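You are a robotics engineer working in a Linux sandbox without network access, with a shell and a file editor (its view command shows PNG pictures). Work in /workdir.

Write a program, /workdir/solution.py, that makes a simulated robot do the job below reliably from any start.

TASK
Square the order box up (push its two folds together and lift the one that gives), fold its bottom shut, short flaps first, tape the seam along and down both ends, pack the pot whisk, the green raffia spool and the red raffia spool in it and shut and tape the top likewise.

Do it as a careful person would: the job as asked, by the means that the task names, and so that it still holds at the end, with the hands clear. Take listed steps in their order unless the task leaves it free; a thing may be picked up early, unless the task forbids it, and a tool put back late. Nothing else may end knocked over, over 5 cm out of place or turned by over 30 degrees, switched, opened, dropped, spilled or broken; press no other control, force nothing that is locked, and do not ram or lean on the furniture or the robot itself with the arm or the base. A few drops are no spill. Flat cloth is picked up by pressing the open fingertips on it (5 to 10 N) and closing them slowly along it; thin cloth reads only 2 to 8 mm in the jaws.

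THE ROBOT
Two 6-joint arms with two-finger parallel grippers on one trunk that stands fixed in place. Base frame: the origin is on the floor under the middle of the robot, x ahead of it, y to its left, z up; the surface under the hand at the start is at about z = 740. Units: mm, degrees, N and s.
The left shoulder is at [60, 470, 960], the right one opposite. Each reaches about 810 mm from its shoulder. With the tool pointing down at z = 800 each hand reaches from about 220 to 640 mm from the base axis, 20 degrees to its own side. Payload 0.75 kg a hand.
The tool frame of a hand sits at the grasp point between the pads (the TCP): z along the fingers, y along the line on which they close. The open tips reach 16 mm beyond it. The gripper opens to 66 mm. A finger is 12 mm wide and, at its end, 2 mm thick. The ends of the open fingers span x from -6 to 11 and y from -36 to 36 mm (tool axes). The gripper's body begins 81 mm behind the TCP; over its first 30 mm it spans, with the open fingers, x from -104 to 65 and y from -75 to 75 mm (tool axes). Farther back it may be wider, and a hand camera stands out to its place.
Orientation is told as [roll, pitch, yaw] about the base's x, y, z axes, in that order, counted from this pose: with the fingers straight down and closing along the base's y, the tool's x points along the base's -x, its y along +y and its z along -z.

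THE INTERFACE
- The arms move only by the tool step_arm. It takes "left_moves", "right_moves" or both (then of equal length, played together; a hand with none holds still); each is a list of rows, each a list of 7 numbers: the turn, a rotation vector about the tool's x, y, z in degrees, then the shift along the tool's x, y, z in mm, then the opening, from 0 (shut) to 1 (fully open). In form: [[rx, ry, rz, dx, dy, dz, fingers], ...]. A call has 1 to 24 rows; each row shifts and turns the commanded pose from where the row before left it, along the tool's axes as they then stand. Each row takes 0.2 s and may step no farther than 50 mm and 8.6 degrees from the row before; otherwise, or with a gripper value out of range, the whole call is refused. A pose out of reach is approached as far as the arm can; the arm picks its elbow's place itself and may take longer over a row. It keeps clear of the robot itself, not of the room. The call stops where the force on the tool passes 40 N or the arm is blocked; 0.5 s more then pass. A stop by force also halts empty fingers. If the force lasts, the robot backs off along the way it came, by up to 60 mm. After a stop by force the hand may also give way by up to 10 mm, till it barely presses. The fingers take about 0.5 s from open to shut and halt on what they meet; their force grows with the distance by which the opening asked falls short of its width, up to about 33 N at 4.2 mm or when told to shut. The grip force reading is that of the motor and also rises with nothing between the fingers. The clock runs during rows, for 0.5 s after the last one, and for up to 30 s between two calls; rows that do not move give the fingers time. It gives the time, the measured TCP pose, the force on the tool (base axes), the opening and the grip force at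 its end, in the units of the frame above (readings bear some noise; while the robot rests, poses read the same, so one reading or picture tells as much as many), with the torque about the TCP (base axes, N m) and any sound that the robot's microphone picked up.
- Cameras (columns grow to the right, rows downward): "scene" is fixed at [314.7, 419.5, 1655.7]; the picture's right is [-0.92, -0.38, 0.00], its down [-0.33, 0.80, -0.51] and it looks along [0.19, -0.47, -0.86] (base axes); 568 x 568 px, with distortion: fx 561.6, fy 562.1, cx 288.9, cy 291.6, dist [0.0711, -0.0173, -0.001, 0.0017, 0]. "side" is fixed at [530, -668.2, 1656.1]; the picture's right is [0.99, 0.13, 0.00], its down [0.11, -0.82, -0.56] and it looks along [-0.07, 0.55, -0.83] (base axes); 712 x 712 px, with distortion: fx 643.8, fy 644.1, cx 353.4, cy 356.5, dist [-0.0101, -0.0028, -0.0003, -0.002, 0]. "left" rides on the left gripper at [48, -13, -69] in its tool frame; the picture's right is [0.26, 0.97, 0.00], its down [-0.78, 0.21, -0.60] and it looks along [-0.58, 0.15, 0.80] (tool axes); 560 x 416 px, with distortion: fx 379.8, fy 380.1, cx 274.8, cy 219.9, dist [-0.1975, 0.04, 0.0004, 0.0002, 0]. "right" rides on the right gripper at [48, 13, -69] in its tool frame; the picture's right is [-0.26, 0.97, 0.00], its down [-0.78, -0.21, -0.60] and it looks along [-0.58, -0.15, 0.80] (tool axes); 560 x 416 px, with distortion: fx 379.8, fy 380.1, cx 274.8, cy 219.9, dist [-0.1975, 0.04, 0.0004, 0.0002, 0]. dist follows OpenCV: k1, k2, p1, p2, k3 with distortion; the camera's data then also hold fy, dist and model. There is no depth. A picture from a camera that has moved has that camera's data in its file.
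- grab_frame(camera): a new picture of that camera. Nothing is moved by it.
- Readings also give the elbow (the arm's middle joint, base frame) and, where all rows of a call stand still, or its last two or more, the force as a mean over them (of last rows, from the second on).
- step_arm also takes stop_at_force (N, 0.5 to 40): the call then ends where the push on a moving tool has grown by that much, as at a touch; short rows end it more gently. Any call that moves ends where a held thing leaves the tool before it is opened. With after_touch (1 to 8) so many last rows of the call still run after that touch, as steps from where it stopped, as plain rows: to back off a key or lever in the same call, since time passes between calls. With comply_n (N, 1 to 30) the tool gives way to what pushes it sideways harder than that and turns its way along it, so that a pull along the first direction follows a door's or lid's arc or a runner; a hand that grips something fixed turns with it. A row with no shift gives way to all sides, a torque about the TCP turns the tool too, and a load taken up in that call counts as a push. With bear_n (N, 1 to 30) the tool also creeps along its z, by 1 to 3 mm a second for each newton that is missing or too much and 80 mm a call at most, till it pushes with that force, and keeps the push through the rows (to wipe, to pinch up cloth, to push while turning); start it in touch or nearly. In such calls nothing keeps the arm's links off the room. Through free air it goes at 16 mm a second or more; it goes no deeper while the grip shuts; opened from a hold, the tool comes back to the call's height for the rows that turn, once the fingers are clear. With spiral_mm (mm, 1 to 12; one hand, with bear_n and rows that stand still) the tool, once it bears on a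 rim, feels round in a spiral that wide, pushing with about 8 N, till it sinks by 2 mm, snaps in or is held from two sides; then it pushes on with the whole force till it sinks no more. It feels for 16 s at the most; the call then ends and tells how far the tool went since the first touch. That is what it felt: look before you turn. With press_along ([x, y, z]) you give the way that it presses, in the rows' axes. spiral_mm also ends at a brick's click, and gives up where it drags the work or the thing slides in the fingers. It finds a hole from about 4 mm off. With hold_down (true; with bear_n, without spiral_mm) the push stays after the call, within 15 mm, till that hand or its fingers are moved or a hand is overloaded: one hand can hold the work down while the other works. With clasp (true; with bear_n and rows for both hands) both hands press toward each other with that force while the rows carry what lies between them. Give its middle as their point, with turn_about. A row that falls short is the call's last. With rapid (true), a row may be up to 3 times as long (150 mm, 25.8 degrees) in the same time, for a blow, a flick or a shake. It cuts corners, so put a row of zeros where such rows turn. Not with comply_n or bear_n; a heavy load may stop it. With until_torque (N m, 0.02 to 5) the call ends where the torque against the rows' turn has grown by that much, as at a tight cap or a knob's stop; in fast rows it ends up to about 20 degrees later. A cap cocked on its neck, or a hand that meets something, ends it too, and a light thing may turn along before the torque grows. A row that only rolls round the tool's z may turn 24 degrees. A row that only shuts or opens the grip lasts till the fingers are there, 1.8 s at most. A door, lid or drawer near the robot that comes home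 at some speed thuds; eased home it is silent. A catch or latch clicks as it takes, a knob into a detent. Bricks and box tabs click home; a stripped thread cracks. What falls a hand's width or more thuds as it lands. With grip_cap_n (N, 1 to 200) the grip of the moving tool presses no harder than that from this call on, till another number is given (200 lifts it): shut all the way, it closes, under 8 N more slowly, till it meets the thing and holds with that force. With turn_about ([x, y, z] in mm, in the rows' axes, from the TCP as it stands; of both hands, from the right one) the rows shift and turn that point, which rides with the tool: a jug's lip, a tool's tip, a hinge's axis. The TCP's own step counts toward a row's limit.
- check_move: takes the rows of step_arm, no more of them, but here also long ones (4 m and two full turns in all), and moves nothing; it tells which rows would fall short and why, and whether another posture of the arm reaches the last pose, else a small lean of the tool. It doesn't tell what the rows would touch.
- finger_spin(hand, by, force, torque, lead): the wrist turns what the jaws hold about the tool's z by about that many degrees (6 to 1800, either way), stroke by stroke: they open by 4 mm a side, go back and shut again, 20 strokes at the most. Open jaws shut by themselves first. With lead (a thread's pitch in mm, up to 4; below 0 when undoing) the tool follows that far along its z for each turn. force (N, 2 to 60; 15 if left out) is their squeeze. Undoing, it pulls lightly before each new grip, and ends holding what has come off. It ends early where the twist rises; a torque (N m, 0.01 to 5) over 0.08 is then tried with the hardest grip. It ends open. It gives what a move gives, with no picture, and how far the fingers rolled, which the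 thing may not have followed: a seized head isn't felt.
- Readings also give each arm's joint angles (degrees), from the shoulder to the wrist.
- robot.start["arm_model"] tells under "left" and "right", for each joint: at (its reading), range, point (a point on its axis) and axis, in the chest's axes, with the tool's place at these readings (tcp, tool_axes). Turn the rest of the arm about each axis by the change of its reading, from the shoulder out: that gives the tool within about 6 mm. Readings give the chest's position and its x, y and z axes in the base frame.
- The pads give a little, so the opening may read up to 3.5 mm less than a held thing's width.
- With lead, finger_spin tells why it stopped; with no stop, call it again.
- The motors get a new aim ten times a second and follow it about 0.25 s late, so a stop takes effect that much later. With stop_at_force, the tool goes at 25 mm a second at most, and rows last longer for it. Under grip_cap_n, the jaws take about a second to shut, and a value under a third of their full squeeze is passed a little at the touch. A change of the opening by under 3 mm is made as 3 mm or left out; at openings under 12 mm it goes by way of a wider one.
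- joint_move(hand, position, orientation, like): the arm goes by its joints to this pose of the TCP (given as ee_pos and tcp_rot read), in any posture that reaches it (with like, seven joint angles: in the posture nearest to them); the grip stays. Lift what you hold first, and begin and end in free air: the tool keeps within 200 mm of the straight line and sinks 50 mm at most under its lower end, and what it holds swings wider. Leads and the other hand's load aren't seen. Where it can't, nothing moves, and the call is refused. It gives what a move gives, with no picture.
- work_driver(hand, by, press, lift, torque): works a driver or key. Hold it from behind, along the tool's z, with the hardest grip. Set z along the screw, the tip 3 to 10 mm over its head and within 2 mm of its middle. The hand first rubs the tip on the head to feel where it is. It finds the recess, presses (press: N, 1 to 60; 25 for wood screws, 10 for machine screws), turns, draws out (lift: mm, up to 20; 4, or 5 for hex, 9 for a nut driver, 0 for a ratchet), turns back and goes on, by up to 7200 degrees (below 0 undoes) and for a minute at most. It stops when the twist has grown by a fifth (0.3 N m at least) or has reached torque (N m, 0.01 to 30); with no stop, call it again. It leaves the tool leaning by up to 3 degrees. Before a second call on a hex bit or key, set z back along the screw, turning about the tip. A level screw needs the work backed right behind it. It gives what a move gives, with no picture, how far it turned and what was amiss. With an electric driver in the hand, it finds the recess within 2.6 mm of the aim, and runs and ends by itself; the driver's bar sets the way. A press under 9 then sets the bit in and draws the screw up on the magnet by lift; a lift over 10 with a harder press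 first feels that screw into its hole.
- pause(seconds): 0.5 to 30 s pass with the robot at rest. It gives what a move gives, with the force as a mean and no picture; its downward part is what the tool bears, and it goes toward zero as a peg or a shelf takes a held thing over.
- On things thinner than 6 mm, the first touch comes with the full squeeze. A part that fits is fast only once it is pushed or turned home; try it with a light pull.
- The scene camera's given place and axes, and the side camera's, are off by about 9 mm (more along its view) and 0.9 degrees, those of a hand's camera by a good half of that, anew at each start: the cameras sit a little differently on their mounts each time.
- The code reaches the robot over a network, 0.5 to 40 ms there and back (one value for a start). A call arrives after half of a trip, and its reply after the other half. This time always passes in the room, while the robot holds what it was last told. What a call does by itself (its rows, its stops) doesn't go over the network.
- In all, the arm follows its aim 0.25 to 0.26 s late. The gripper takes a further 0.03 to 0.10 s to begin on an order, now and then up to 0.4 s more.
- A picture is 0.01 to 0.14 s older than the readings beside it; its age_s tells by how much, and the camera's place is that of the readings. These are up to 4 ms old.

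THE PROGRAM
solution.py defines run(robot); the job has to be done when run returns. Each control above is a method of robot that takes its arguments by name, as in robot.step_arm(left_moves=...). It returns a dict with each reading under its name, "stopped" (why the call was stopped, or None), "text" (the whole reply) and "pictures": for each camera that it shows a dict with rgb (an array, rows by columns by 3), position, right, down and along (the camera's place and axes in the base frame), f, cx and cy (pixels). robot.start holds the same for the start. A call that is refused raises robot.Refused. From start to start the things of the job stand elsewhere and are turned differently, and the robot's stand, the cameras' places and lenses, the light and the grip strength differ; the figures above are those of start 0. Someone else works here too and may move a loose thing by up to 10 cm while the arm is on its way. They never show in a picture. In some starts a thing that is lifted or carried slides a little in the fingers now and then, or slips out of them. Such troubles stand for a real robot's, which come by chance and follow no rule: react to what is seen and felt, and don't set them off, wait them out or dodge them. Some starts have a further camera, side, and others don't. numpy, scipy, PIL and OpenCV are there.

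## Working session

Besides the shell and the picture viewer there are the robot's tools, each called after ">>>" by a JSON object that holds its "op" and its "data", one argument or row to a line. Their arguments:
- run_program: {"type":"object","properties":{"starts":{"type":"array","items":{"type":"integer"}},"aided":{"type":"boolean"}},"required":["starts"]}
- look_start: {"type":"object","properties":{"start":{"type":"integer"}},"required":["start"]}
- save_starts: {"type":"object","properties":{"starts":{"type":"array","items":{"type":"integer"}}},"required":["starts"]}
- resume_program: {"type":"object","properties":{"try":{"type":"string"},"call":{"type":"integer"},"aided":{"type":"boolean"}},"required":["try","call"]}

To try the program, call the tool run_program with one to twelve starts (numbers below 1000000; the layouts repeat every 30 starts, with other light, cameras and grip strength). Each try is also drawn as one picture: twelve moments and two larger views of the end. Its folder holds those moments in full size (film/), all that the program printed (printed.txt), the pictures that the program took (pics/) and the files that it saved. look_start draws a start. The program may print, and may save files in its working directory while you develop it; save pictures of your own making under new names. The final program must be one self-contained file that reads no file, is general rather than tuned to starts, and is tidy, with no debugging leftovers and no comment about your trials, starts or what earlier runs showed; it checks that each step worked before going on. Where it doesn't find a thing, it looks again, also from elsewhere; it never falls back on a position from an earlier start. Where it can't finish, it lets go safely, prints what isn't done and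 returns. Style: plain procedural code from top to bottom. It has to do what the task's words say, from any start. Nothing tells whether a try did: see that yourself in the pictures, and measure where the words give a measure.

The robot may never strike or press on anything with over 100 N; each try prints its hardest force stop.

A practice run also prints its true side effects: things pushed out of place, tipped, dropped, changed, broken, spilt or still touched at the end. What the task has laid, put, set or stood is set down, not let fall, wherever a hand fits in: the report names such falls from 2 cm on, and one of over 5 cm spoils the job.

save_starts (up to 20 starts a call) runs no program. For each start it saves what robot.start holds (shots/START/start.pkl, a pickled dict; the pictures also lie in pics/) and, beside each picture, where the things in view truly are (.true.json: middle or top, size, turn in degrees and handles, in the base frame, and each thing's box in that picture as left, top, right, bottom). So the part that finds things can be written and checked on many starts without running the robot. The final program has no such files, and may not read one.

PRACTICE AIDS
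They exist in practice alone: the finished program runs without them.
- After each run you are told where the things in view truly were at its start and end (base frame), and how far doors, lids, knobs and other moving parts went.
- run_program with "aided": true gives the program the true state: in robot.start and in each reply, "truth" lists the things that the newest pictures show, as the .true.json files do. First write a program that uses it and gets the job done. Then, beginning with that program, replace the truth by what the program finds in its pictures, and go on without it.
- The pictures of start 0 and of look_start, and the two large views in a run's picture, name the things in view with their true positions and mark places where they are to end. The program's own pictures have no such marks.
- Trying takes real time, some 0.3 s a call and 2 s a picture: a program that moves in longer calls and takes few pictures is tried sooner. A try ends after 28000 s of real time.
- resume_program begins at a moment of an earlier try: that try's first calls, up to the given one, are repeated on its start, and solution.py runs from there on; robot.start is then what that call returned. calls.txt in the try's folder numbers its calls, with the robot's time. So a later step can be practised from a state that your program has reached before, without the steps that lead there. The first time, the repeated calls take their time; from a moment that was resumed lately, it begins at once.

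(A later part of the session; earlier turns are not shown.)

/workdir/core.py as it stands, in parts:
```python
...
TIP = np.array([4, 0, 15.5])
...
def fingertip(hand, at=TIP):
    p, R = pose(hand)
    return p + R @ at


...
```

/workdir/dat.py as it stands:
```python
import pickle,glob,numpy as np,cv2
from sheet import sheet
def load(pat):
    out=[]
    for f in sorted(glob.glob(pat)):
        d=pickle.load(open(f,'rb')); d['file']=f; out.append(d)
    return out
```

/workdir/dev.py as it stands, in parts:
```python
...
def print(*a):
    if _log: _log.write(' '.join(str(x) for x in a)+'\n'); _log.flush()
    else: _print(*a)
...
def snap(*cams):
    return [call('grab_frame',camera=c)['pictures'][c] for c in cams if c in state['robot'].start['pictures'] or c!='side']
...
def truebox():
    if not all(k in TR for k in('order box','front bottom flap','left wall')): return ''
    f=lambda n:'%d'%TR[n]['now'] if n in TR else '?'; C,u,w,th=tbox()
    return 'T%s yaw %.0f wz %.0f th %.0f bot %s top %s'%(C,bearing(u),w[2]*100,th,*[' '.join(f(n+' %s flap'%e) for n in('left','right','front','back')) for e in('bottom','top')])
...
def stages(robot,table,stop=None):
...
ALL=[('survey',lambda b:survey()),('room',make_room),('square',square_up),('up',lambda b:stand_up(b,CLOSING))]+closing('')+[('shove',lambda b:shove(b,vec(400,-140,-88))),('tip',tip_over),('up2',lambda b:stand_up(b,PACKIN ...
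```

```bash
cd /workdir && cat steps.py
```

```text
# ---------------------------------------------------------------- taking and setting down loose things

def footprint(name, place):
    """Points along the middle of a good, which is about 25 mm wide on each side of them."""
    length = 100 if name == "pot whisk" else 0
    return place[:2] + np.outer(np.linspace(-length, length, 9), heading(place[-1])[:2])


def room(name, points):
    """How far these points are from the middles of the other goods on the table."""
    others = [footprint(other, state["places"][other]) for other in GOODS if other != name and other in state["places"]]
    return min([np.linalg.norm(points[:, None] - other, axis=2).min() for other in others], default=1e3)


def grasp(name, place, high=0):
    """A waypoint for the open hand on a thing at this place, or that far above."""
    point, back = vec(*place[:2], TABLE + high), bearing(SHOULDER["left"][:2] - place[:2])
    if name == "tape gun":
        return raised_handle(place, 0, high)
    if len(place) == 3:
        return aim(point + Z * 17, leaning(Y, 9, heading(back + wrap(place[2] - back, 180))))

    def crowding(twist):
        return abs(twist) / 10 - min(room(name, place + np.outer((-45, 45), heading(back + twist + 90)[:2])), 50)
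    return aim(point + Z * 34, leaning(heading(back + min(range(-90, 91, 15), key=crowding)), 10))


def reach_for(name):
    """Puts the open fingers round a thing. Looks again on the way, as it may have been moved."""
    hand, places = handler(name), state["places"]
    for _ in range(4):
        if name not in places and seek(name):
            break
        way = grasp(name, places[name], 125)
        peer = {**way, "point": way["point"] + way["R"][:, 0] * (110 if len(places[name]) == 3 else 50), "grip": 1}
        hover(**{hand: peer})
        for stage in range(2):
            move(**{hand: grasp(name, places[name], 55) if stage else peer})
            score, place = best([look(hand)], THINGS[name][0], [places[name]], (4, 4, 2) if stage else (12, 12, 6))
            if score < 0.4:
                del places[name]
                break
            if not stage:
                places[name] = place
        else:
            settle(hand)
            move(**{hand: grasp(name, places[name])}, step=14)
            return
    raise Trouble(f"the {name} is not to be found")


def holding(name):
    return gap(handler(name)) > 12


def pick(name):
    for _ in range(3):
        reach_for(name)
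        fingers(left=0)
        if holding(name):
            return
        fingers(left=66)
        del state["places"][name]
    raise Trouble(f"the {name} can't be gripped")


def carry(name, goal):
    """Moves a good to another place on the table, no higher than it has to."""
    pick(name)
    start, held = state["places"].pop(name), aimed("left")
    swing = wrap(goal[2] - start[2], 180) if name == "pot whisk" else 0
    path = [footprint(name, np.r_[start[:2] + (goal[:2] - start[:2]) * part, start[-1] + swing * part])
            for part in np.linspace(0, 1, 12)]
    lift = Z * (16 if room(name, np.vstack(path)) > 62 else 72)
    end = aim(vec(*goal[:2], held["point"][2] + 2), spin(Z * swing) @ held["R"])
    move(left=[aimed("left", lift), {**end, "point": end["point"] + lift}], step=20)
    settle("left")
    move(left=end, step=10)
    fingers(left=66)
    move(left=aimed("left", Z * 70), step=15)


def clear_goods(limit):
    """Sets the goods aside beyond this y: the whisk in one row, and the spools in its way in the next."""
    places = state["places"]
    for _ in range(8):
        missing = seek(*GOODS)
        if missing:
            raise Trouble(f"the {missing[0]} is not to be found")
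        inside = {name: limit + 25 - footprint(name, places[name])[:, 1].min() for name in GOODS}
        spools = [name for name in GOODS[1:] if inside[name] > (-72 if inside["pot whisk"] > 0 else min(limit - 165, 0))]
        if spools:
            name = min(spools, key=inside.get)
            spots = [vec(x, limit + y) for x in range(335, 590, 10) for y in (118, 138)]
            carry(name, min(spots, key=lambda spot: np.linalg.norm(spot - places[name][:2]) / 20 - min(room(name, spot[None]), 90)))
        elif inside["pot whisk"] > 0:
            carry("pot whisk", vec(455, limit + 38, 0))
        else:
            return
    raise Trouble("the goods can't be set aside")


# ---------------------------------------------------------------- squaring the box up

def slide(box, goal):
    """Slides the flat box under the fingertips; under the right hand's alone while the left can't reach it."""
    near = np.linalg.norm(box[:2] - heading(box[2])[:2] * 185 - SHOULDER["left"][:2]) < 625
    spots = {"left": -185, "right": 110} if near else {"right": 0}

    def press(place, high, force):
        points = {hand: vec(*place[:2], TABLE + 10 + high) + heading(place[2]) * along for hand, along in spots.items()}
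        return {hand: aim(point, leaning(heading(bearing(SHOULDER[hand] - point)), 4), -Z * force, grip=0)
                for hand, point in points.items()}
    goal = goal if near else np.r_[goal[:2], box[2]]
    hover(**press(box, 0, 0))
    move(**press(box, 25, 0))
    move(**press(box, 0, 7), step=8)
    move(**press(goal, 0, 7), step=12)
    move(**press(goal, 60, 0))


def make_room(box):
    """Brings the flat box where both hands reach its folds, with the goods and the tape gun out of their way."""
    if seek("tape gun"):
        raise Trouble("the tape gun is not to be found")
    gun = np.vstack([points for _, points in lying_gun(*state["places"]["tape gun"])])
    goal = vec(np.clip(box[0], 420, 460), max(box[1], -200), np.clip(box[2], -100, -80))
    while True:
        along, across, _ = ((gun - vec(*goal[:2], 0)) @ spin(Z * goal[2])).T
        if along[abs(across) < 70].min(initial=1e3) > 285 and along[abs(across) < 160].min(initial=1e3) > 235:
            break
        goal[1] += 5
    clear_goods(max(goal[1] + 290, 135))
    for attempt in range(4):
        box = find_box(lying_box, *box[:3])
        if np.all(np.abs(box - goal) < (22, 15, 6)) or attempt == 3:
            return box
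        slide(box, goal)
        box = goal


def push_folds(box, height, force):
    """Pushes the folds of the flat box together on their hinge lines and lifts the right one well past square."""
    u, v = heading(box[2]), heading(box[2] + 90)
    left, right = (vec(*box[:2], TABLE) + side * u * 228 - v * 10 for side in (-1, 1))
    brace, lifter, edge = leaning(-u, 17, -u), leaning(u, 15, -v), TIP - Y * 33
    hover(left=aim(left, brace, grip=0), right=aim(right, lifter, at=edge, grip=1))
    move(left=aim(left + Z * 15, brace), right=aim(right + Z * 15, lifter, at=edge))
    settle(*HANDS)
    move(left=aim(left - Z * 4, brace), right=aim(right - Z * 4, lifter, at=edge), step=6)
    left[2], right[2] = fingertip("left")[2], fingertip("right", edge)[2] + height
    move(left=aim(left + u * 3, brace, -Z * 2), right=aim(right - u * 3, lifter, at=edge), step=6)
    settle("right")
    move(left=[aim(left + u * 10, brace, u * push * 0.8 - Z * (2 + push / 3)) for push in (0, 5, 13)],
         right=[aim(right - u * 14, lifter, -u * push, at=edge) for push in (0, 5, 13)], step=7)
    left, flat = fingertip("left"), fingertip("right", edge)

    def folds(angle, inward, down, climb=0, out=0):
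        wall = u * cos(angle) + Z * sin(angle)
        return (aim(left + wall * climb, brace, u * inward * 0.8 - Z * (2 if climb else 6)),
                aim(flat + (wall - u) * 150 + Z * (out - 5), lifter, -u * inward - Z * down, at=edge))
    both([folds(8, 13, -1), folds(8, force, 0), folds(10, force, 0)], step=5)
    call("pause", seconds=0.5)
    both([folds(20, force - 3, 2), folds(34, 13, 2)], step=7)
    both([folds(42, 11, 2, 20), folds(52, 10, 3, 38), folds(66, 8, 4, 38), folds(80, 6, 7, 38), folds(93, 4, 10, 38)], step=8)
    move(left=[aimed("left", Z * 5 - u * 20), aimed("left", Z * 170 - u * 70)])
    move(right=[folds(*stage)[1] for stage in ((103, 2, 10), (115, 1, 8), (130, 0, 7), (137, 0, 7))], step=8)
    call("pause", seconds=6)
    move(right=[folds(angle, 0, 0, out=out)[1] for angle, out in ((125, 8), (105, 14), (90, 25), (90, 70))], step=12)


def square_up(box):
    push_folds(box, 8.7, 22)
    return find_box(lying_box, *(box[:2] - heading(box[2])[:2] * 75), box[2], 90)


# ---------------------------------------------------------------- standing the box and shutting its upper end

CLOSING = vec(385, -150, -48.5)


def opening(box):
    """The middle between the upper hinges of the standing box, and the ways along and across it."""
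    return vec(*box[:2], TABLE + (125.5 if state["turned"] else 197)), heading(box[2]), heading(box[2] + 90)


def stand_up(box, goal):
    """Takes the lying box by its upper near flap and stands it on its far end."""
    def hold(crease, u, lean, grip=None):
        return aim(crease + spin(u * lean) @ Z * 32, spin(u * lean) @ leaning(u, 0), Z * 1.5 * (grip is None), grip=grip)
    u, v = heading(box[2]), heading(box[2] + 90)
    middle, u_end, v_end = opening(goal)
    crease = vec(*box[:2], TABLE + 5 + 150 * sin(box[3])) - v * 61 + u * 75 * cos(box[3])
    top, end = vec(375, goal[1] - 25, middle[2] + 75), middle + v_end * 77
    start = hold(crease - Z * 14 - v * 70, u, 65, grip=1)
    hover(left=overview("left"), right=start)
    move(right=start)
    settle("right")
    move(right=[hold(crease - Z * 14, u, 65, grip=1), hold(crease, u, 65, grip=1)], step=12)
    fingers(right=0)
    move(right=[hold(crease + (top - crease) * vec(0.3, 0.3, 0.6), u, 45), hold(top, unit(u + u_end), 22),
                hold(top, u_end, 3), hold(end + Z * 22, u_end, 3)], step=20)
    move(right=hold(end + Z * 2, u_end, 3), step=10)
    fingers(right=66)
    return find_box(standing_box, *goal, 90 if state["turned"] else 80, 0, 0, 0, 0)


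def seat(box, goal):
    """Pinches both short flaps of the standing box, trues its corners and sets it at the goal."""
    def pinch(place, corner, high, grip=None):
        middle, u, _ = opening(place)
        across = heading(place[2] + corner)
        out = np.cross(across, Z)
        return [aim(middle + side * u * 139 + (Z * cos(14) + side * out * sin(14)) * 24 + Z * high,
                    leaning(side * out, 14, -across), grip=grip) for side in (-1, 1)]
    start = pinch(box, box[3], 0, 1)
    hover(left=start[0], right=start[1])
    both([pinch(box, box[3], 75)])
    settle(*HANDS)
    both([start], step=15)
    fingers(left=0, right=0)
    both([pinch(box, box[3], 4), pinch(goal, 90 if state["turned"] else 100, 4), pinch(goal, 91, 0)], step=10, turn=4)
    fingers(left=66, right=66)
    return find_box(standing_box, *goal, 90, *box[4:])


def fold_shorts(box):
    """Folds both short flaps in at once, so far beyond level that they spring back no higher."""
    middle, u, v = opening(box)

    def tips(inward, high, lean, push=ZERO[:2]):
        return [aim(middle + side * u * (137 - inward) + v * 10 + Z * (high - 4), spin(-u * 6) @ leaning(side * u, lean, -v),
                    -side * u * push[0] - Z * push[1], grip=0) for side in (-1, 1)]

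    def arc(angle, radius, push, lean):
        way = vec(cos(angle), sin(angle))
        return tips(radius * way[1] - 3 * way[0], radius * way[0] + 3 * way[1], lean, push * way)
    start = tips(-40, 56, 20)
    hover(left=start[0], right=start[1])
    both([start], step=20)
    settle(*HANDS)
    both([arc(*stage) for stage in ((0, 56, 2, 18), (25, 56, 5, 16), (50, 56, 4, 16), (75, 54, 4, 16), (100, 50, 4, 14),
                                    (125, 46, 5, 10), (145, 43, 6, 5), (160, 42, 9, 0))], step=10)
    call("pause", seconds=5)
    both([tips(40, -20, 10), tips(40, 30, 15), tips(0, 100, 25)], step=15)
    return find_box(standing_box, *box[:4], 90, 90, *box[6:])


def fold_longs(box):
    """Folds both long flaps in; the left hand's open fingers stay on them, one on each."""
    middle, u, v = opening(box)
    holder, helper = leaning(heading(box[2] + 150), 33), leaning(unit(u * 0.4 - v), 46, -u)

    def touch(angle, out):
        return 75 - 58 * sin(angle) + 3 * cos(angle) + out, 58 * cos(angle) + 3 * sin(angle)

    def far(angle, push, out=0):
        across, high = touch(angle, out) if angle < 55 else (29, 46 * cos(angle) / sin(angle) + 4)
        return aim(middle - u * 45 + v * across + Z * high, holder, -push * (v * cos(angle) * (angle < 65) + Z * sin(angle)),
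                   TIP + Y * 33, 1)

    def near(angle, push, out=0):
        across, high = touch(angle, out)
        return aim(middle - u * 38 - v * across + Z * high, helper, push * (v * cos(angle) - Z * sin(angle)), grip=0)
    first = [(-60, -60, 0), (-35, -35, 2), (-15, -15, 4), (0, 3, 6)] if state["turned"] else [(0, 0, 3)]
    start = far(first[0][0], 0, 22), near(first[0][0], 0, 30)
    hover(left=start[0], right=start[1])
    both([start], step=20)
    settle(*HANDS)
    both([(far(a, push), near(b, push)) for a, b, push in
          (*first, (15, 25, 8), (35, 50, 9), (48, 66, 9), (60, 75, 9), (70, 78, 9))], step=8)
    move(right=[near(60, 0, 20), above(near(60, 0, 90))])
    move(left=far(90, 18), step=6)
    return find_box(standing_box, *box[:4], 90, 90, 90, 90, free=["right"])


# ---------------------------------------------------------------- taping

ROLLER, PINCH, GUN_MIDDLE = vec(142, -52, 0), vec(-57, -17, 0), vec(20, -8, 0)  # in the gun's axes
GRASP, SWING = vec(0, 0, -8), 50


def raised_handle(place, dip, high=0):
    """A waypoint for the hand on the gun's handle, with the gun tipped that far about its nose."""
    a = heading(place[2])
    nose = vec(*place[:2], TABLE + high) + spin(Z * place[2]) @ vec(153, PINCH[1], 0)
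    point = nose + spin(np.cross(Z, a) * dip) @ (a * (PINCH[0] - 153) + Z * 29)
    skew = wrap(180 + bearing(nose + a * (PINCH[0] - 153) - SHOULDER["right"]) - place[2])
    return aim(point, spin(Z * (skew - np.clip(skew, -166, 166))) @ leaning(a, 0), Z * 2.5 * (dip > 0), GRASP)


def gun_at(point, u, pitch, push=ZERO):
    """A waypoint for the right hand with the gun's roller at this point and the gun upright along u."""
    swing, length = state["hold"]
    R = spin(Y * -swing) @ np.diag([1.0, -1, -1])
    roller, weight = (GRASP + R @ (part - PINCH + X * length) for part in (ROLLER, GUN_MIDDLE))
    upright = spin(Z * bearing(u)) @ spin(Y * (pitch - 2 * cos(pitch))) @ spin(X * 90)
    return aim(point, upright @ R.T, push, roller, loads=[(Z * 4.5, weight)])


def gun_way(place):
    """Waypoints for the gun from just above its place to the side of the box, the hand turning round on the way."""
    lifted = {**raised_handle(place, SWING, 40), "wrench": aim(ZERO, DOWN, Z * 4.5, GRASP)["wrench"]}
    clear = {**lifted, "point": vec(420, -500, 1020)}
    return [lifted, clear, {**clear, "R": DOWN}]


def take_gun():
    """Takes the tape gun by its handle. In a light grip it swings nose down, along the fingers."""
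    reach_for("tape gun")
    place = state["places"]["tape gun"]
    fingers(right=0, grip_cap_n=17)
    move(right=[raised_handle(place, dip) for dip in (10, 25, 40, SWING + 5)], step=15)
    fingers(right=0, grip_cap_n=200)
    state["hold"] = vec(SWING, 5)
    move(right=gun_way(place))


def return_gun():
    """Sets the gun's nose down where it lay, and lowers its handle in a light grip."""
    place, swing = state["places"]["tape gun"], state["hold"][0]
    move(right=gun_way(place)[::-1])
    move(right=raised_handle(place, swing - 4), step=10)
    fingers(right=0, grip_cap_n=17)
    move(right=[raised_handle(place, swing * part) for part in (0.7, 0.4, 0.15, 0)], step=12)
    fingers(right=66, grip_cap_n=200)
    move(right=raised_handle(place, 0, 80), step=15)


def sampled(view, picture, origin, down, right):
    """A picture's values at the points origin + down[row] + right[column]."""
    eye, R = standpoint(view)
    seen = (origin + down[:, None] + right - eye) @ R @ view["lens"].T
    return cv2.remap(np.float32(picture), np.float32(seen[..., :2] / seen[..., 2:]), None, cv2.INTER_LINEAR)


def roller_offset(before, after, box):
    """How far the roller is beside the seam and above the flaps, as the left hand sees it from along the seam."""
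    middle, u, v = opening(box)
    along, across, high = np.arange(-10, 120, 4), np.arange(-110, 110), np.arange(-30, 130)
    top = sampled(before, before["light"], middle + Z * 3, np.outer(along, u), np.outer(across[85:135], v))
    darkest = across[85:135][np.argmin(top - ndimage.median_filter(top, (1, 15)), axis=1)]
    seam = theilslopes(darkest, along)
    change = np.clip(np.abs(after["shades"] - before["shades"]).sum(axis=2), 0.2, 0.5)
    nose = np.zeros((60, 80), np.float32)
    nose[12:48, 14:66] = 1
    scores = cv2.matchTemplate(sampled(after, change, middle + u * 200, np.outer(high, Z), np.outer(across, v)),
                               nose[:48], cv2.TM_CCOEFF_NORMED)
    _, score, _, (column, row) = cv2.minMaxLoc(scores)
    return (across[column + 39] - seam[1] - seam[0] * 200, high[row + 12] + 9) if score > 0.5 else None


def tape(box):
    """Runs one strip of tape up the right wall, along the seam and down the left wall, and tears it off."""
    middle, u, v = opening(box)

    def roll(along, high, pitch, inward=0, down=0, aside=0):
        return gun_at(middle + u * along + v * aside + Z * (high + 2.5), u, pitch, -u * inward - Z * down)

    def touch(way, normal):
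        """Presses the roller on; returns how much sooner than meant it has met the card."""
        move(right=way, step=6)
        return np.clip((fingertip("right", way["at"]) - way["point"]) @ normal, -12, 12)
    empty = look("left")
    move(right=roll(260, 40, 100, aside=-80))
    for _ in range(3):
        move(right=roll(200, 30, 100))
        settle("right")
        aside, high = roller_offset(empty, look("left"), box)
        state["hold"] += vec(aside / 3.5, np.clip(30 - high, -8, 8))
        if abs(aside) < 5:
            break
    move(right=[roll(195, 0, 125), roll(185, -30, 150), roll(172, -52, 152)], step=15)
    settle("right")
    wall = 153 + touch(roll(153, -52, 152, 6), u)
    move(right=[roll(wall, -48, 152, 6.5, -2), roll(wall, 14, 152, 6.5, -2), roll(wall + 6, 30, 150)], step=6)
    move(right=[roll(150, 36, 125), roll(136, 28, 97)], step=12)
    top = 12 + touch(roll(134, 12, 97, 0, 7), Z)
    for along in (80, 25, -45, -100, -140):
        top += touch(roll(along, top, 95, 0, 11, 3), Z) * 0.7
        if along == 25:
            side, spot = leaning(unit(v - u * 0.6), 45), middle - u * 30 + v * 58 + Z * 3
            move(left=[aimed("left", Z * 30), aim(spot + Z * 35, side, grip=0), aim(spot, side), aim(spot, side, -Z * 16)], step=12)
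    move(right=[roll(-152, top + 12, 85, aside=3), roll(-172, 22, 55, aside=5), roll(-172, -16, 18, aside=7)], step=12)
    settle("right")
    wall = -153 - touch(roll(-153, -16, 18, -6, 0, 7), -u)
    move(right=[roll(wall, high, pitch, -6.5, 2, 7) for high, pitch in ((-20, 18), (-40, 20), (-57, 22))], step=6)
    move(right=[roll(-180, -45, 30), roll(-205, -10, 55), roll(-205, 80, 85)], step=10)
    rise("left")
    move(right=[roll(-150, 80, 90, aside=-150), roll(150, 50, 95, aside=-200)])


def tape_shades(view, box, side):
    """How much yellower than the card the strip is, from the middle of the top to low on one end wall."""
    middle, u, v = opening(box)
    path = [u * side * along + Z * 2 for along in range(0, 128, 9)] + [u * side * 141 - Z * depth for depth in range(14, 52, 9)]
    yellow = np.ma.array(view["shades"][..., 1], mask=view["colours"] == DARK).filled(np.nan)
    strip, card = (sampled(view, yellow, middle, np.array(path), np.outer(across, v))
                   for across in (np.r_[-14:15:4], np.r_[-60:-35:6, 36:61:6]))
    return (np.ma.median(np.ma.masked_invalid(strip), axis=1) - np.ma.median(np.ma.masked_invalid(card), axis=1)).filled(np.nan)


def taped(box):
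    """Looks at the box from both ends. True if the strip has no gap."""
    middle, u, v = opening(box)
    ways = {hand: gaze(hand, middle + side * u * 250 - v * 30 + Z * 110, middle + side * u * 125 + Z * 15)
            for hand, side in zip(HANDS, (-1, 1))}
    hover(**ways)
    move(**ways)
    shades = np.concatenate([tape_shades(look(hand), box, side) for hand, side in zip(HANDS, (-1, 1))])
    return np.nanmin(shades) > 0.2


def shut_and_tape(box):
    box = fold_shorts(seat(box, CLOSING))
    for _ in range(3):
        box = fold_longs(box)
        take_gun()
        tape(box)
        return_gun()
        box = find_box(standing_box, *box[:4], 90, 90, 90, 90)
        if taped(box):
            return box
    raise Trouble("the tape does not stick")


# ---------------------------------------------------------------- turning the box over and packing it

PACKING = vec(350, -65, -88)


def clasp(place, across, high, roll, push, out=0, leans=(85, 85), grip=0):
    """Waypoints for both hands' fingertips on the end walls. They hold only when nearly square to the walls."""
    u, v = heading(place[2]), heading(place[2] + 90)
    return [aim(vec(*place[:2], TABLE + high) + v * across + side * u * (141 + out),
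                leaning(side * u, lean) @ spin(Z * side * roll), -side * u * push, grip=grip) for side, lean in zip((-1, 1), leans)]


def shove(box, goal):
    """Takes the standing box between the open fingertips and turns it on the table."""
    def between(place, push, out=0, lean=83):
        return clasp(place, 0, 135, 0, push, out + 2, (32, lean), 1)
    start = between(box, 0, 25, 45)
    hover(left=start[0], right=start[1])
    both([start, between(box, 0, 18)], step=20)
    both([between(box, 0), between(box, 9)], step=7)
    both([between(goal, 9), between(goal, 0), between(goal, 0, 25), between(goal, 0, 30, 45)], step=12, turn=4)
    return find_box(standing_box, *goal, *box[3:])


def tip_over(box):
    """Clasps the end walls and lays the box down with its open end toward the robot.

    The fingertips are level with its centre of weight, so it hangs as it is to lie even if it turns between them."""
    goal = vec(450, box[1], -88)
    start = clasp(box, -50, 170, 0, 0, 30, (45, 45))
    hover(left=start[0], right=start[1])
    both([start, clasp(box, -50, 126, 0, 0, 18)], step=20)
    settle(*HANDS)
    both([clasp(box, -50, 126, 0, 0, 2), clasp(box, -50, 126, 0, 12)], step=6)
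    both([clasp(box, -40, 175, 15, 12), clasp(box, -10, 205, 45, 12), clasp(goal, -10, 200, 90, 12),
          clasp(goal, -10, 155, 90, 12)], step=12, turn=6)
    both([clasp(goal, -10, 126, 90, 12), clasp(goal, -10, 126, 90, 0), clasp(goal, -10, 130, 90, 0, 25)], step=6)
    both([clasp(goal, -10, 220, 45, 0, 50, (50, 50))])
    state["turned"] = True
    return find_box(lying_box, *goal, 90)


def spread(box):
    """Folds both long flaps outward at once, so far that they stay out of the hand's way."""
    middle, u, v = opening(box)

    def arc(angle, push, off=3):
        across, high = 73 + 55 * sin(angle) - off * cos(angle), 55 * cos(angle) + off * sin(angle)
        return [aim(middle + side * v * across + Z * high, leaning(side * u, 35),
                    push * (side * v * cos(angle) - Z * sin(angle)), grip=0) for side in (-1, 1)]
    start = arc(0, 0, 25)
    hover(left=start[0], right=start[1])
    both([start], step=15)
    both([arc(angle, push) for angle, push in ((0, 1), (25, 4), (50, 6), (75, 6), (95, 6))], step=8)
    call("pause", seconds=2)
    both([arc(75, 3), arc(50, 1), arc(20, 0, 15)], step=10)
    return find_box(standing_box, *box[:4], 0, 0, -45, -45)


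def way_in(name, box, low):
    """Waypoints down into the box. The whisk goes in with its left end first, beside the middle; the spools stand next to it."""
    middle, u, v = opening(box)
    floor = vec(*middle[:2], 0)
    if name == "pot whisk":
        return [aim(floor + u * along - v * across + Z * high, spin(-u * 5) @ leaning(-u, lean)) for along, across, high, lean in
                ((15, 0, 1015, 20), (15, 0, 955, 20), (-10, 0, 935, 18), (-10, 5, 880, 12), (0, 12, 840, 9), (0, 12, low, 8))]
    along = -50 if name == GOODS[1] else 22
    return [aim(floor + u * along + v * across + Z * high, leaning(-v, 10)) for across, high in
            ((25, 1015), (30, 890), (39, 835), (36, low))]


def pack(name, box):
    """Takes a good from the table and sets it down in the box."""
    pick(name)
    del state["places"][name]
    low = max(aimed("left")["point"][2] + 12, TABLE + 37)
    move(left=above(aimed("left"), 1015), step=20)
    box = find_box(standing_box, *box, free=["right"])
    ways = way_in(name, box, low)
    move(left=ways[0], right=overview("right"), step=20)
    settle("left")
    move(left=ways[1:], step=10)
    fingers(left=min(gap("left") + 10, 66))
    move(left=[aimed("left", Z * 60), above(aimed("left"), 1000)], step=15)
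    return box
```

```bash
cd /workdir && cat dev.py; cat mk L; cat off.py; cat c14.py; cat V; cat fake.py
```

```text
# ---- dev only
import os, pickle, glob, sys, time
np.set_printoptions(precision=0, suppress=True, linewidth=200, formatter={'float':lambda x:'%.0f'%x})
_log=open('log.txt','w') if 'runs' in os.getcwd() else None
_print=print
def print(*a):
    if _log: _log.write(' '.join(str(x) for x in a)+'\n'); _log.flush()
    else: _print(*a)
TR={}; D={'n':0}; TRACE={}; SPLIT=set()
_call=call
def note(r):
    for t in r.get('truth') or []: TR[t['name'].replace('order box ','')]=t
def callers():
    f=sys._getframe(2); out=[]
    while f and f.f_code.co_name not in('stages','run'): out.append((f.f_code.co_name,f.f_lineno)); f=f.f_back
    return [o for o in out if o[0] not in('call','play','move','both','hover','rise','<listcomp>','<dictcomp>','<lambda>','look','snap','tell','wrapped','<genexpr>')]
def call(control,**kw):
    r=_call(control,**kw); D['n']+=1; note(r)
    odd=[l for l in r['text'].split('\n') if not any(l.startswith(k) for k in('time_s','left_','right_','chest')) and 'joints allow' not in l and 'stops so far' not in l and l.strip()]
    odd=[l for l in odd if l!='heard: rip' or not TRACE]
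    if odd and control!='grab_frame': print('   #%d'%D['n'],'%s:%d'%(callers()+[('',0)])[0],' | '.join(odd).replace('(the readings are from after the stop)','').replace('the commanded pose is now the measured one','').replace('approached as far as the arm can','')[:150])
    if control=='grab_frame':
        os.makedirs('data',exist_ok=True); c=r['pictures'][kw['camera']]
        pickle.dump({'cam':c,'truth':dict(TR),'read':{h:reading(h) for h in HANDS},'errors':dict(errors),'tag':'/'.join(n for n,_ in callers()[:2]),'name':kw['camera'],'state':{k:v for k,v in state.items() if k not in('robot','reply')}},open('data/%03d_%s.pkl'%(D['n'],kw['camera']),'wb'))
    return r
def snap(*cams):
    return [call('grab_frame',camera=c)['pictures'][c] for c in cams if c in state['robot'].start['pictures'] or c!='side']
def mark(tag):
    r=state['reply']; os.makedirs('state',exist_ok=True); D['tag']=tag
    pickle.dump({'key':r['right_ee_pos']+r['left_ee_pos'],'arm':arm,'D':D,'TR':TR,'errors':errors,'state':{k:v for k,v in state.items() if k not in('robot','reply')}},open('state/%.1f.pkl'%r['time_s'],'wb'))
    print('== MARK',tag,'call',D['n'],'t',r['time_s'])
def begin(robot):
    if robot.start['time_s']==0: note(robot.start); wake(robot); return None
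    t=robot.start['time_s']; key=np.array(robot.start['right_ee_pos']+robot.start['left_ee_pos']); top=None; st=os.getcwd().split('start')[-1].split('_')[0]
    for f in sorted(glob.glob('/workdir/runs/*/state/*.pkl')):
        d=abs(float(os.path.basename(f)[:-4])-t)
        if d<12:
            s=pickle.load(open(f,'rb')); e=np.abs(np.array(s['key'])-key).max()+d/3
            if 'errors' in s and e<16 and (top is None or e<=top[0]): top=(e,f,s)
    if not top: print('NO STATE'); raise SystemExit
    s=top[2]; arm.update(s['arm']); errors.update(s['errors']); state.update(s['state'],robot=robot,reply=robot.start); D.update(s['D']); TR.update(s['TR']); note(robot.start)
    print('resumed',top[1][14:],D['tag'],'%.1f'%top[0]); return D['tag']
def errs(*hs):
    return ' | '.join('%s e%s F%s w%.0f q%s'%(h[0],pose(h)[0]-forward(h,arm[h]['q'])[0],np.array(state['reply'][h+'_force']),gap(h),joints(h)) for h in hs or HANDS)
def tbox():
    b=TR['order box']; c=np.array(b['centre']); u=heading(b['yaw']); w=unit(np.array(TR['front bottom flap']['pivot'])-c); w=unit(w-u*(w@u)); n=np.cross(w,u); th=TR['left wall']['now']
    return c+75*(u*cos(th)+n*sin(th))+n*1.75,u,w,th
def truebox():
    if not all(k in TR for k in('order box','front bottom flap','left wall')): return ''
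    f=lambda n:'%d'%TR[n]['now'] if n in TR else '?'; C,u,w,th=tbox()
    return 'T%s yaw %.0f wz %.0f th %.0f bot %s top %s'%(C,bearing(u),w[2]*100,th,*[' '.join(f(n+' %s flap'%e) for n in('left','right','front','back')) for e in('bottom','top')])
def tell(tag='',cams=('scene',)):
    snap(*cams); print('  #%d'%D['n'],tag,truebox())
from scipy.spatial import cKDTree
def _g(x,y,z): return np.array([[a,b,15.5-c] for a in np.linspace(*x,max(2,int((x[1]-x[0])/10))) for b in np.linspace(*y,max(2,int((y[1]-y[0])/10))) for c in np.linspace(*z,max(2,int((z[1]-z[0])/10)))])
def hand_points(h,q,grip):
    p,R=forward(h,q); w=33*grip
    P=[_g((-22,22),(-75,75),(97,118)),_g((45,65),(MIRROR[h]*13-12,MIRROR[h]*13+12),(85,115)),_g((-104,-55),(-31,31),(118,158)),_g((-35,35),(-30,30),(97,230))]
    P+=[np.array([[x,s*(w+y),15.5-t] for t in range(0,97,8) for x in(-1-min(t,54)*.3*0,10+min(t,54)*.22,-min(t,54)*.3) for y in(0,1.4+min(t,60)*.38)]) for s in(-1,1)]
    wr=p-R[:,2]*WRIST; Rs=spin(Z*MIRROR[h]*q[0])@spin(Y*q[1]); el=SHOULDER[h]+Rs@vec(60,0,300)
    return np.vstack([p+np.vstack(P)@R.T]+[wr+(el-wr)*t+d*25 for t in np.linspace(0,1,20) for d in(X,-X,Y,-Y,Z,-Z)])
_play=play
def play(plan,**o):
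    n=len(next(iter(plan.values()))); top=(1e3,0)
    for i in sorted({*range(0,n,3),n-1}):
        P=[hand_points(h,*[(plan[h][i] if h in plan else arm[h]).get(k,arm[h][k]) for k in('q','grip')]) for h in HANDS]
        d,j=cKDTree(P[0]).query(P[1],distance_upper_bound=60); k=d.argmin()
        if d[k]<top[0]: top=(d[k],i,P[1][k])
    if top[0]<22: print('   CLOSE %.0f row %d/%d'%(top[0],top[1],n),top[2],'%s:%d'%(callers()+[('',0)])[0])
    return _play(plan,**o)
def wrapped_move(_move=move):
    def wrapped(step=30,turn=7,**ways):
        c=callers(); ways={h:w if isinstance(w,list) else [w] for h,w in ways.items()}; n=max(map(len,ways.values()))
        if c and c[0][0] in SPLIT and n>1 and sys._getframe(1).f_code.co_name!='hover':
            for i in range(n): wrapped(step,turn,**{h:w[min(i,len(w)-1)] for h,w in ways.items()})
            return
        _move(step,turn,**ways)
        if c and c[0][0] in TRACE and not D.get('busy'):
            D['busy']=1; t=TRACE[c[0][0]]; print(' %s:%d'%c[0],errs(*ways)) if t is not gunrep else 0
            if callable(t): t()
            elif t: tell('',t)
            D['busy']=0
    return wrapped
move=wrapped_move()
def logged(f,say):
    def wrapped(*a,**k):
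        r=f(*a,**k); t=say(r,*a)
        if t: print('#%d'%D['n'],f.__name__,t)
        return r
    return wrapped
def _best(r,*a): D['score']=r[0]
best=logged(best,_best)
find_box=logged(find_box,lambda r,*a:'%s %.2f %s'%(r,D['score'],truebox()))
calibrate=logged(calibrate,lambda r,views,*a:'%s min %.2f %s L%s R%s'%(r,min(match([v],lying_box(*r)) for v in views[3:]),truebox()[:26],errors['left'][6:]*10,errors['right'][6:]*10))
def _miss(name,p):
    t=TR.get(name.replace('tape gun','red tape gun'))
    return '' if t is None or p is None else 'err %s'%(p[:2]-t['centre'][:2])
recognise=logged(recognise,lambda r,v,n:'%s %.2f %s %s'%(n[:5],r[0],r[1],_miss(n,r[1])) if r[0]<0.5 or D.get('all') or (n.replace('tape gun','red tape gun') in TR and np.abs(r[1][:2]-TR[n.replace('tape gun','red tape gun')]['centre'][:2]).max()>11) else '')
reach_for=logged(reach_for,lambda r,n:'%s %.2f %s %s'%(n[:5],D['score'],state['places'][n],_miss(n,state['places'][n])))
def stages(robot,table,stop=None):
    tag=begin(robot); names=[n for n,_ in table]
    for n,f in table[names.index(tag)+1 if tag in names else 1 if tag else 0:]:
        try: r=f(state.get('box'))
        except Trouble as e: print('TROUBLE',n,e); return
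        except Exception:
            import traceback; print(traceback.format_exc()[-900:]); return
        if r is not None: state['box']=r
        mark(n)
        if n==stop: break
def truegun():
    g=TR.get('red tape gun')
    if not g: return None
    c=np.array(g['centre']); h=np.array(g['handles'][0]); p,R0=pose('right')
    def res(x):
        R=spin(x)
        return np.r_[(c+R@vec(-93.4,-17,0)-h),(np.degrees(np.arccos(R[2,2]))-g['tilt']),0.1*(R[:,1]+R0[:,1])*57,wrap(bearing(R[:,0])-g['yaw'])*np.hypot(R[0,0],R[1,0])]
    return c,spin(least_squares(res,rotvec(R0@spin(Y*-50)@np.diag([1.,-1,-1]))).x)
def gunrep(tag='',cams=('scene',)):
    TR.pop('red tape gun',0); snap(*cams); t=truegun(); heard=' '.join(sorted({h[:12]+'x%d'%state['heard'].count(h) for h in state['heard']}))
    if not t: print('  #%d'%D['n'],tag,'no gun',truebox(),heard); return None,50
    c,Rg=t; p,R0=pose('right'); C,u,w,th=tbox(); d=c+Rg@ROLLER-C-Z*63; rel=-rotvec(R0.T@Rg@np.diag([1.,-1,-1])); d=vec(d@u,d@np.cross(Z,u),d[2])
    wy=arm['right']['ahead'][-1]; B=spin(Z*bearing(u)); e=(fingertip('right',wy['at'])-wy['point'])@B; pl=(wy['point']-vec(*state['box'][:2],C[2]+63))@B
    print('  #%d'%D['n'],tag,'plan',pl,'e',e,'true',d,'uns',d-pl-e,'rel',rel[1:],'c',vec(Rg[:,2]@u,Rg[2,2])*57,'w%.0f'%gap('right'),truebox()[1:].replace('wz 100 ','') if D.get('tb')!=truebox() else '',heard); D['tb']=truebox(); state['heard'].clear()
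    return d,rel[1]

roller_offset=logged(roller_offset,lambda r,*a:str(r and np.array(r)))
tape_shades=logged(tape_shades,lambda r,*a:'min %.2f med %.2f nan %d%s'%(np.nanmin(r),np.nanmedian(r),np.isnan(r).sum(),' %s'%(r*100) if np.nanmin(r)<.3 else ''))
def check(box):
    box=find_box(standing_box, *box[:4], 90, 90, 90, 90); state['box']=box
    if not taped(box): raise Trouble('tape gap')
def closing(k): return [('seat'+k,lambda b:seat(b,CLOSING)),('shorts'+k,fold_shorts),('longs'+k,fold_longs),('gun'+k,lambda b:take_gun()),('tape'+k,tape),('back'+k,lambda b:return_gun()),('check'+k,check)]
ALL=[('survey',lambda b:survey()),('room',make_room),('square',square_up),('up',lambda b:stand_up(b,CLOSING))]+closing('')+[('shove',lambda b:shove(b,vec(400,-140,-88))),('tip',tip_over),('up2',lambda b:stand_up(b,PACKING)),('spread',spread)]+[(n[:3],lambda b,n=n:pack(n,b)) for n in GOODS]+closing('2')
#!/bin/bash
cd /workdir; cat core.py "$@" > solution.py; python3 -m py_compile solution.py
#!/usr/bin/env python3
# L [width] [run] [grep]: log of a run; marks get the call number of calls.txt
import sys,glob,re
w=int(sys.argv[1]) if len(sys.argv)>1 else 170; r=sys.argv[2] if len(sys.argv)>2 else '-'
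ds=sorted(glob.glob('/workdir/runs/*/')); ds=[ds[-1]] if r=='-' else [d for d in ds if d.split('/')[-2].startswith(r)] if '-' not in r else [d for d in ds if int(r.split('-')[0])<=int(d.split('/')[-2][:3])<=int(r.split('-')[1] or 999)]
for d in ds:
    print(d.split('/')[-2]); C=[]
    try:
        for l in open(d+'calls.txt'):
            m=re.match(r'\s*(\d+)\D+?([\d.]+) s',l) or re.match(r'\s*(\d+)\s+([\d.]+)',l)
            if m: C.append((int(m[1]),float(m[2])))
    except OSError: pass
    for l in open(d+'log.txt'):
        m=re.match(r'== MARK (\S+) call (\d+) t ([\d.]+)',l)
        if m and C: l='== %s call %d t %s\n'%(m[1],max(c[0] for c in C if c[1]<float(m[3])+.35),m[3])
        if len(sys.argv)<4 or re.search(sys.argv[3],l): print(l.rstrip()[:w])
# offline harness: exec core+see and feed pickles
import sys,time
from dat import *
exec(open('/workdir/core.py').read()+open('/workdir/see.py').read())
np.set_printoptions(precision=1,suppress=True,linewidth=200)
def reset():
    state.update(table={})
    for k in errors: errors[k]=errors[k]*0
def view_of(d):
    global call,reading
    call=lambda *a,**k:{'pictures':{d['name']:d['cam']}}
    reading=lambda h:d['read'][h] if 'read' in d else (*d['pose'][h],d['q'][h])
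    v=look(d['name']); v['d']=d; return v
PAL=np.uint8([[0,0,0],[200,200,200],[80,130,170],[0,0,255],[0,200,0],[0,150,255]])
def draw(v,parts=(),raw=False,crop=None):
    if raw:
        c=v['d']['cam']; K=np.array([[c['f'],0,c['cx']],[0,c['fy'],c['cy']],[0,0,1]])
        im=cv2.remap(c['rgb'][...,::-1].copy(),*cv2.initUndistortRectifyMap(K,c['dist'],None,v['lens'],v['colours'].shape[::-1],cv2.CV_32FC1),1)
    else:
        im=PAL[v['colours']]; o=np.int32(v["outline"][v["outline"][:,2]>0]); im[o[:,1],o[:,0]]=(255,0,255)
    k=2; im=cv2.resize(im,None,fx=k,fy=k,interpolation=cv2.INTER_CUBIC if raw else cv2.INTER_NEAREST); S=silhouettes(v,parts)
    for _,p in S: cv2.polylines(im,[np.int32((p*k+(k-1)/2)*16)],True,(255,255,0),1,cv2.LINE_AA,4)
    if crop is not None and S:
        P=np.vstack([p for _,p in S])*k; c=(P.min(0)+P.max(0))/2; r=np.ptp(P,axis=0).max()/2+crop
        im=cv2.getRectSubPix(im,(int(min(2*r,1400)),)*2,(float(c[0]),float(c[1])))
    return im
def true_box(T):
    b=T['order box']; c=np.array(b['centre']); piv=np.array(T['front bottom flap']['pivot'])
    u=heading(b['yaw']); w=unit(piv-c); w=unit(w-u*(w@u)); n=np.cross(w,u); th=T['left wall']['now']
    return c+75*(u*cos(th)+n*sin(th))+n*1.75,u,w,th
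from off import *
from sheet import sheet
import sys
fs=sorted(glob.glob('runs/068_start7/data/*.pkl'))[-6:]
D=[pickle.load(open(f,'rb')) for f in fs]
state.update(D[0]['state']); errors.update(D[0]['errors'])
V=[view_of(d) for d in D]; ims=[]
for i in(0,2,4):
    s,b=best(V[i:i+2],standing_box,[state['box']],(30,30,10,12,20,20,20,20)); print(s,b,[match([v],standing_box(*b)) for v in V[i:i+2]])
    if i==0:
        for v in V[:2]: ims+=[draw(v,standing_box(*b),True,60),draw(v,standing_box(*b),False,60)]
sheet(ims,'v/a.png',4,330)
#!/usr/bin/env python3
# V cols width  run:idx[,idx][:r|c|rc] ...   raw / class pictures of the program's looks (idx = my call number)
from off import *
import sys,glob
ims=[]
for a in sys.argv[3:]:
    r,idx,*m=a.split(':'); m=m[0] if m else 'rc'
    for i in idx.split(','):
        f=glob.glob('runs/%s/data/%03d_*.pkl'%(r.replace('_','_start'),int(i)))[0]; d=pickle.load(open(f,'rb'))
        state.update(d['state']); errors.update(d['errors']); v=view_of(d)
        for k in m:
            im=draw(v,(),k=='r')[100:-100,100:-100].copy(); cv2.putText(im,'%s %s %s'%(r,i,d['name']),(8,40),0,1.4,(0,255,255),3); ims.append(im)
sheet(ims,'v/a.png',int(sys.argv[1]),int(sys.argv[2]))
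# kinematic stand-in: import after building solution.py
import solution as S
from solution import *
def setup(**qs):
    S.state.update(heard=[],table={},places={},turned=False)
    for h in HANDS:
        q=vec(*qs.get(h,(50,20,70,0,88,0)))
        S.arm[h]=dict(q=q,grip=1.,trim=np.zeros(6),wrench=np.zeros(6),slip=np.zeros(6)); S.arm[h]['sent']=command(h,q,np.zeros(6),np.zeros(6)); S.arm[h]['ahead']=[S.aimed(h)]
    def _play(plan,**o):
        out=[]
        for h,rows in plan.items():
            S.arm[h].update(rows[-1])
            if 'q' not in rows[-1]: continue
            Q=np.array([r['q'] for r in rows]); p,R=forward(h,Q[-1]); g=rows[-1]['ahead'][0]
            e=np.linalg.norm(p+R@g['at']-g['point']); a=np.linalg.norm(rotvec(R.T@g['R']))
            out.append('%s n%d %s q5min %.0f s%.0f%s'%(h[0],len(rows),Q[-1],np.abs(Q[:,4]).min(),max(stretch(h,*forward(h,q)) for q in Q),' MISS %.0f %.0f'%(e,a) if e>1 or a>1 else ''))
        if VERB[0]: print('%s:%d'%(S.callers()+[('',0)])[0],' | '.join(out))
    S._play=_play; S.reading=lambda h:(*forward(h,S.arm[h]['q']),S.arm[h]['q']); S.call=lambda *a,**k:None; S.gap=lambda h:40
    S.find_box=lambda shape,*e,**k:(S.hover(**{h:viewpoint(h,vec(*e[:2],800),330,0,1150,0) for h in k.get('free',HANDS)}),vec(*e))[1]
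VERB=[1]
```

```bash
cd /workdir && ./L 200 071
```

```text
071_start0
#25 calibrate [504 -260 -96] min 0.62 T[503 -263 746] yaw -96 wz L[18 5 8 -7 -29 -8] R[10 -2 6 -8 -24 17]
#48 calibrate [503 -256 -95] min 0.57 T[503 -263 746] yaw -96 wz L[23 8 11 -8 -38 -12] R[15 -2 5 -8 -24 19]
#71 calibrate [505 -262 -96] min 0.91 T[503 -263 746] yaw -96 wz L[-1 1 1 -5 2 -7] R[7 -3 6 -8 -24 19]
== survey call 71 t 155.3
#85 reach_for red r 0.81 [370 191] err [-2 2]
#96 recognise pot w 0.07 [434 6 174] err [2 -9]
#107 reach_for green 0.77 [551 117] err [-1 2]
#117 recognise pot w 0.21 [432 11 172] err [-0 -4]
#129 reach_for pot w 0.54 [433 16 184] err [1 1]
#137 recognise red r 0.00 None
#144 find_box [505 -262 -96] 0.90 T[503 -263 746] yaw -96 wz 0 th 2 bot 0 0 0 0 top 0 0 0 0
#153 find_box [471 -207 -93] 0.90 T[468 -208 746] yaw -94 wz 0 th 2 bot 0 0 0 0 top 0 0 0 0
== room call 153 t 285.5
TROUBLE square the box does not look as it should
071_start1
#27 calibrate [455 -50 -73] min 0.89 T[462 -48 746] yaw -73 wz  L[10 4 2 -17 6 7] R[1 -2 9 -3 13 5]
== survey call 27 t 47.8
#33 recognise pot w 0.18 [476 253 181] err [-26 -3]
#36 recognise pot w 0.30 [479 253 180] err [-23 -3]
#46 reach_for green 0.76 [307 255] err [-9 1]
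#61 reach_for pot w 0.70 [497 254 180] err [-5 -2]
#74 find_box [455 -50 -73] 0.90 T[462 -48 746] yaw -73 wz 0 th 2 bot 0 0 0 0 top 0 0 0 0
#84 find_box [456 -52 -80] 0.90 T[463 -50 746] yaw -80 wz 0 th 2 bot 0 0 0 0 top 0 0 0 0
== room call 84 t 137.5
TROUBLE square the box does not look as it should
071_start18
#26 calibrate [475 -180 -63] min 0.89 T[471 -174 746] yaw -62 wz L[8 3 -0 -6 -31 44] R[-11 1 -2 17 6 -19]
== survey call 26 t 45.4
#32 recognise pot w 0.48 [472 167 171] err [9 -3]
#32 recognise green 0.00 None
#32 recognise red r 0.09 [670 212 80] err [-7 -2]
#35 recognise green 0.04 [377 173 0] err [-91 -155]
#35 recognise red r 0.16 [656 208 92] err [-21 -6]
#38 recognise green 0.23 [479 324] err [11 -4]
#38 recognise red r 0.05 [650 234] err [-27 20]
TROUBLE room the green raffia spool is not to be found
071_start3
#26 calibrate [422 -176 -116] min 0.89 T[422 -169 746] yaw -116 w L[-8 -2 -0 37 -8 -47] R[-7 0 2 0 6 -3]
== survey call 26 t 43.6
#32 recognise pot w 0.50 [300 246 95] err [3 -6]
#41 reach_for red r 0.88 [435 229] err [2 -5]
#60 reach_for green 0.83 [459 130] err [2 -6]
#79 reach_for pot w 0.44 [300 244 95] err [3 -8]
#92 find_box [423 -175 -116] 0.93 T[422 -169 746] yaw -116 wz 0 th 2 bot 0 0 0 0 top 0 0 0 0
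#102 find_box [434 -136 -113] 0.93 T[422 -169 746] yaw -116 wz 0 th 2 bot 0 0 0 0 top 0 0 0 0
#111 find_box [425 -121 -101] 0.93 T[424 -115 746] yaw -100 wz 0 th 2 bot 0 0 0 0 top 0 0 0 0
== room call 111 t 167.6
#130 find_box [441 -50 -101 91] 0.92 T[439 -44 819] yaw -101 wz 0 th 91 bot 0 0 0 0 top 0 0 0 0
== square call 130 t 212.4
#146 find_box [376 -138 -50 79 1 4 -3 3] 0.80 T[375 -132 876] yaw -49 wz 100 th 79 bot 0 0 0 -1 top 0 0 1 0
== up call 146 t 241.0
#165 find_box [384 -150 -48 91 0 -3 1 4] 0.83 T[382 -145 876] yaw -47 wz 100 th 90 bot 0 0 0 -1 top 0 0 1 0
== seat call 165 t 272.3
#184 find_box [382 -150 -49 87 90 90 2 2] 0.87 T[380 -145 876] yaw -48 wz 100 th 87 bot 101 101 0 -1 top 0 0 1 1
== shorts call 184 t 313.2
#194 find_box [388 -143 -50 88 90 90 90 94] 0.90 T[387 -139 876] yaw -48 wz 100 th 87 bot 92 93 89 90 top 0 0 1 0
== longs call 194 t 335.3
#203 reach_for tape  0.79 [500 -446 7] err [-1 -3]
== gun call 209 t 365.5
#215 roller_offset [-66 29]
#218 roller_offset None
Traceback (most recent call last):
  File "solution.py", line 1275, in stages
    try: r=f(state.get('box'))
           ~^^^^^^^^^^^^^^^^^^
  File "solution.py", line 1030, in tape
    aside, high = roller_offset(empty, look("left"), box)
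    ^^^^^^^^^^^
TypeError: cannot unpack non-iterable NoneType object
```

```bash
cd /workdir && ls runs/071_start0 runs/071_start0/film; sed -n 150,185p runs/071_start0/calls.txt | cut -c1-200; cat runs/071_start0/printed.txt | tail -20 | cut -c1-250
```

```text
runs/071_start0:
calls.txt
data
film
film.png
log.txt
pics
printed.txt
solution.py
state

runs/071_start0/film:
00_0s.png
01_23s.png
02_45s.png
03_86s.png
04_115s.png
05_140s.png
06_167s.png
07_195s.png
08_229s.png
09_269s.png
10_319s.png
11_344s.png
150 285.5 s step_arm
151 285.5 s grab_frame
152 285.6 s grab_frame
153 285.8 s grab_frame
154 288.8 s step_arm
155 291.7 s step_arm
156 292.5 s step_arm
157 293.2 s step_arm
158 294.0 s step_arm
159 295.3 s step_arm
160 296.7 s step_arm
161 297.4 s step_arm
162 298.3 s step_arm
163 299.1 s step_arm
164 301.6 s step_arm
165 305.6 s step_arm
166 306.6 s pause
167 309.0 s step_arm
168 313.3 s step_arm
169 315.5 s step_arm
170 319.1 s step_arm
171 325.6 s pause
172 329.7 s step_arm
173 332.5 s step_arm
174 332.5 s grab_frame
175 332.7 s grab_frame
176 332.8 s grab_frame
177 337.6 s step_arm
178 337.6 s grab_frame
179 337.8 s grab_frame
180 337.9 s grab_frame
181 343.8 s step_arm
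182 343.8 s grab_frame
183 343.9 s grab_frame
184 344.1 s grab_frame
```

```bash
cd /workdir && cat > e2.py <<'E'
def run(robot):
    def t():
        snap('right'); print('     tips L',np.round(fingertip('left'),1).tolist(),'R',np.round(fingertip('right',TIP-Y*33),1).tolist(),truebox()[:44])
    TRACE['push_folds']=t; SPLIT.add('push_folds')
    stages(robot,ALL,'square')
E
./mk see.py steps.py dev.py e2.py
```

```text
(no output)
```

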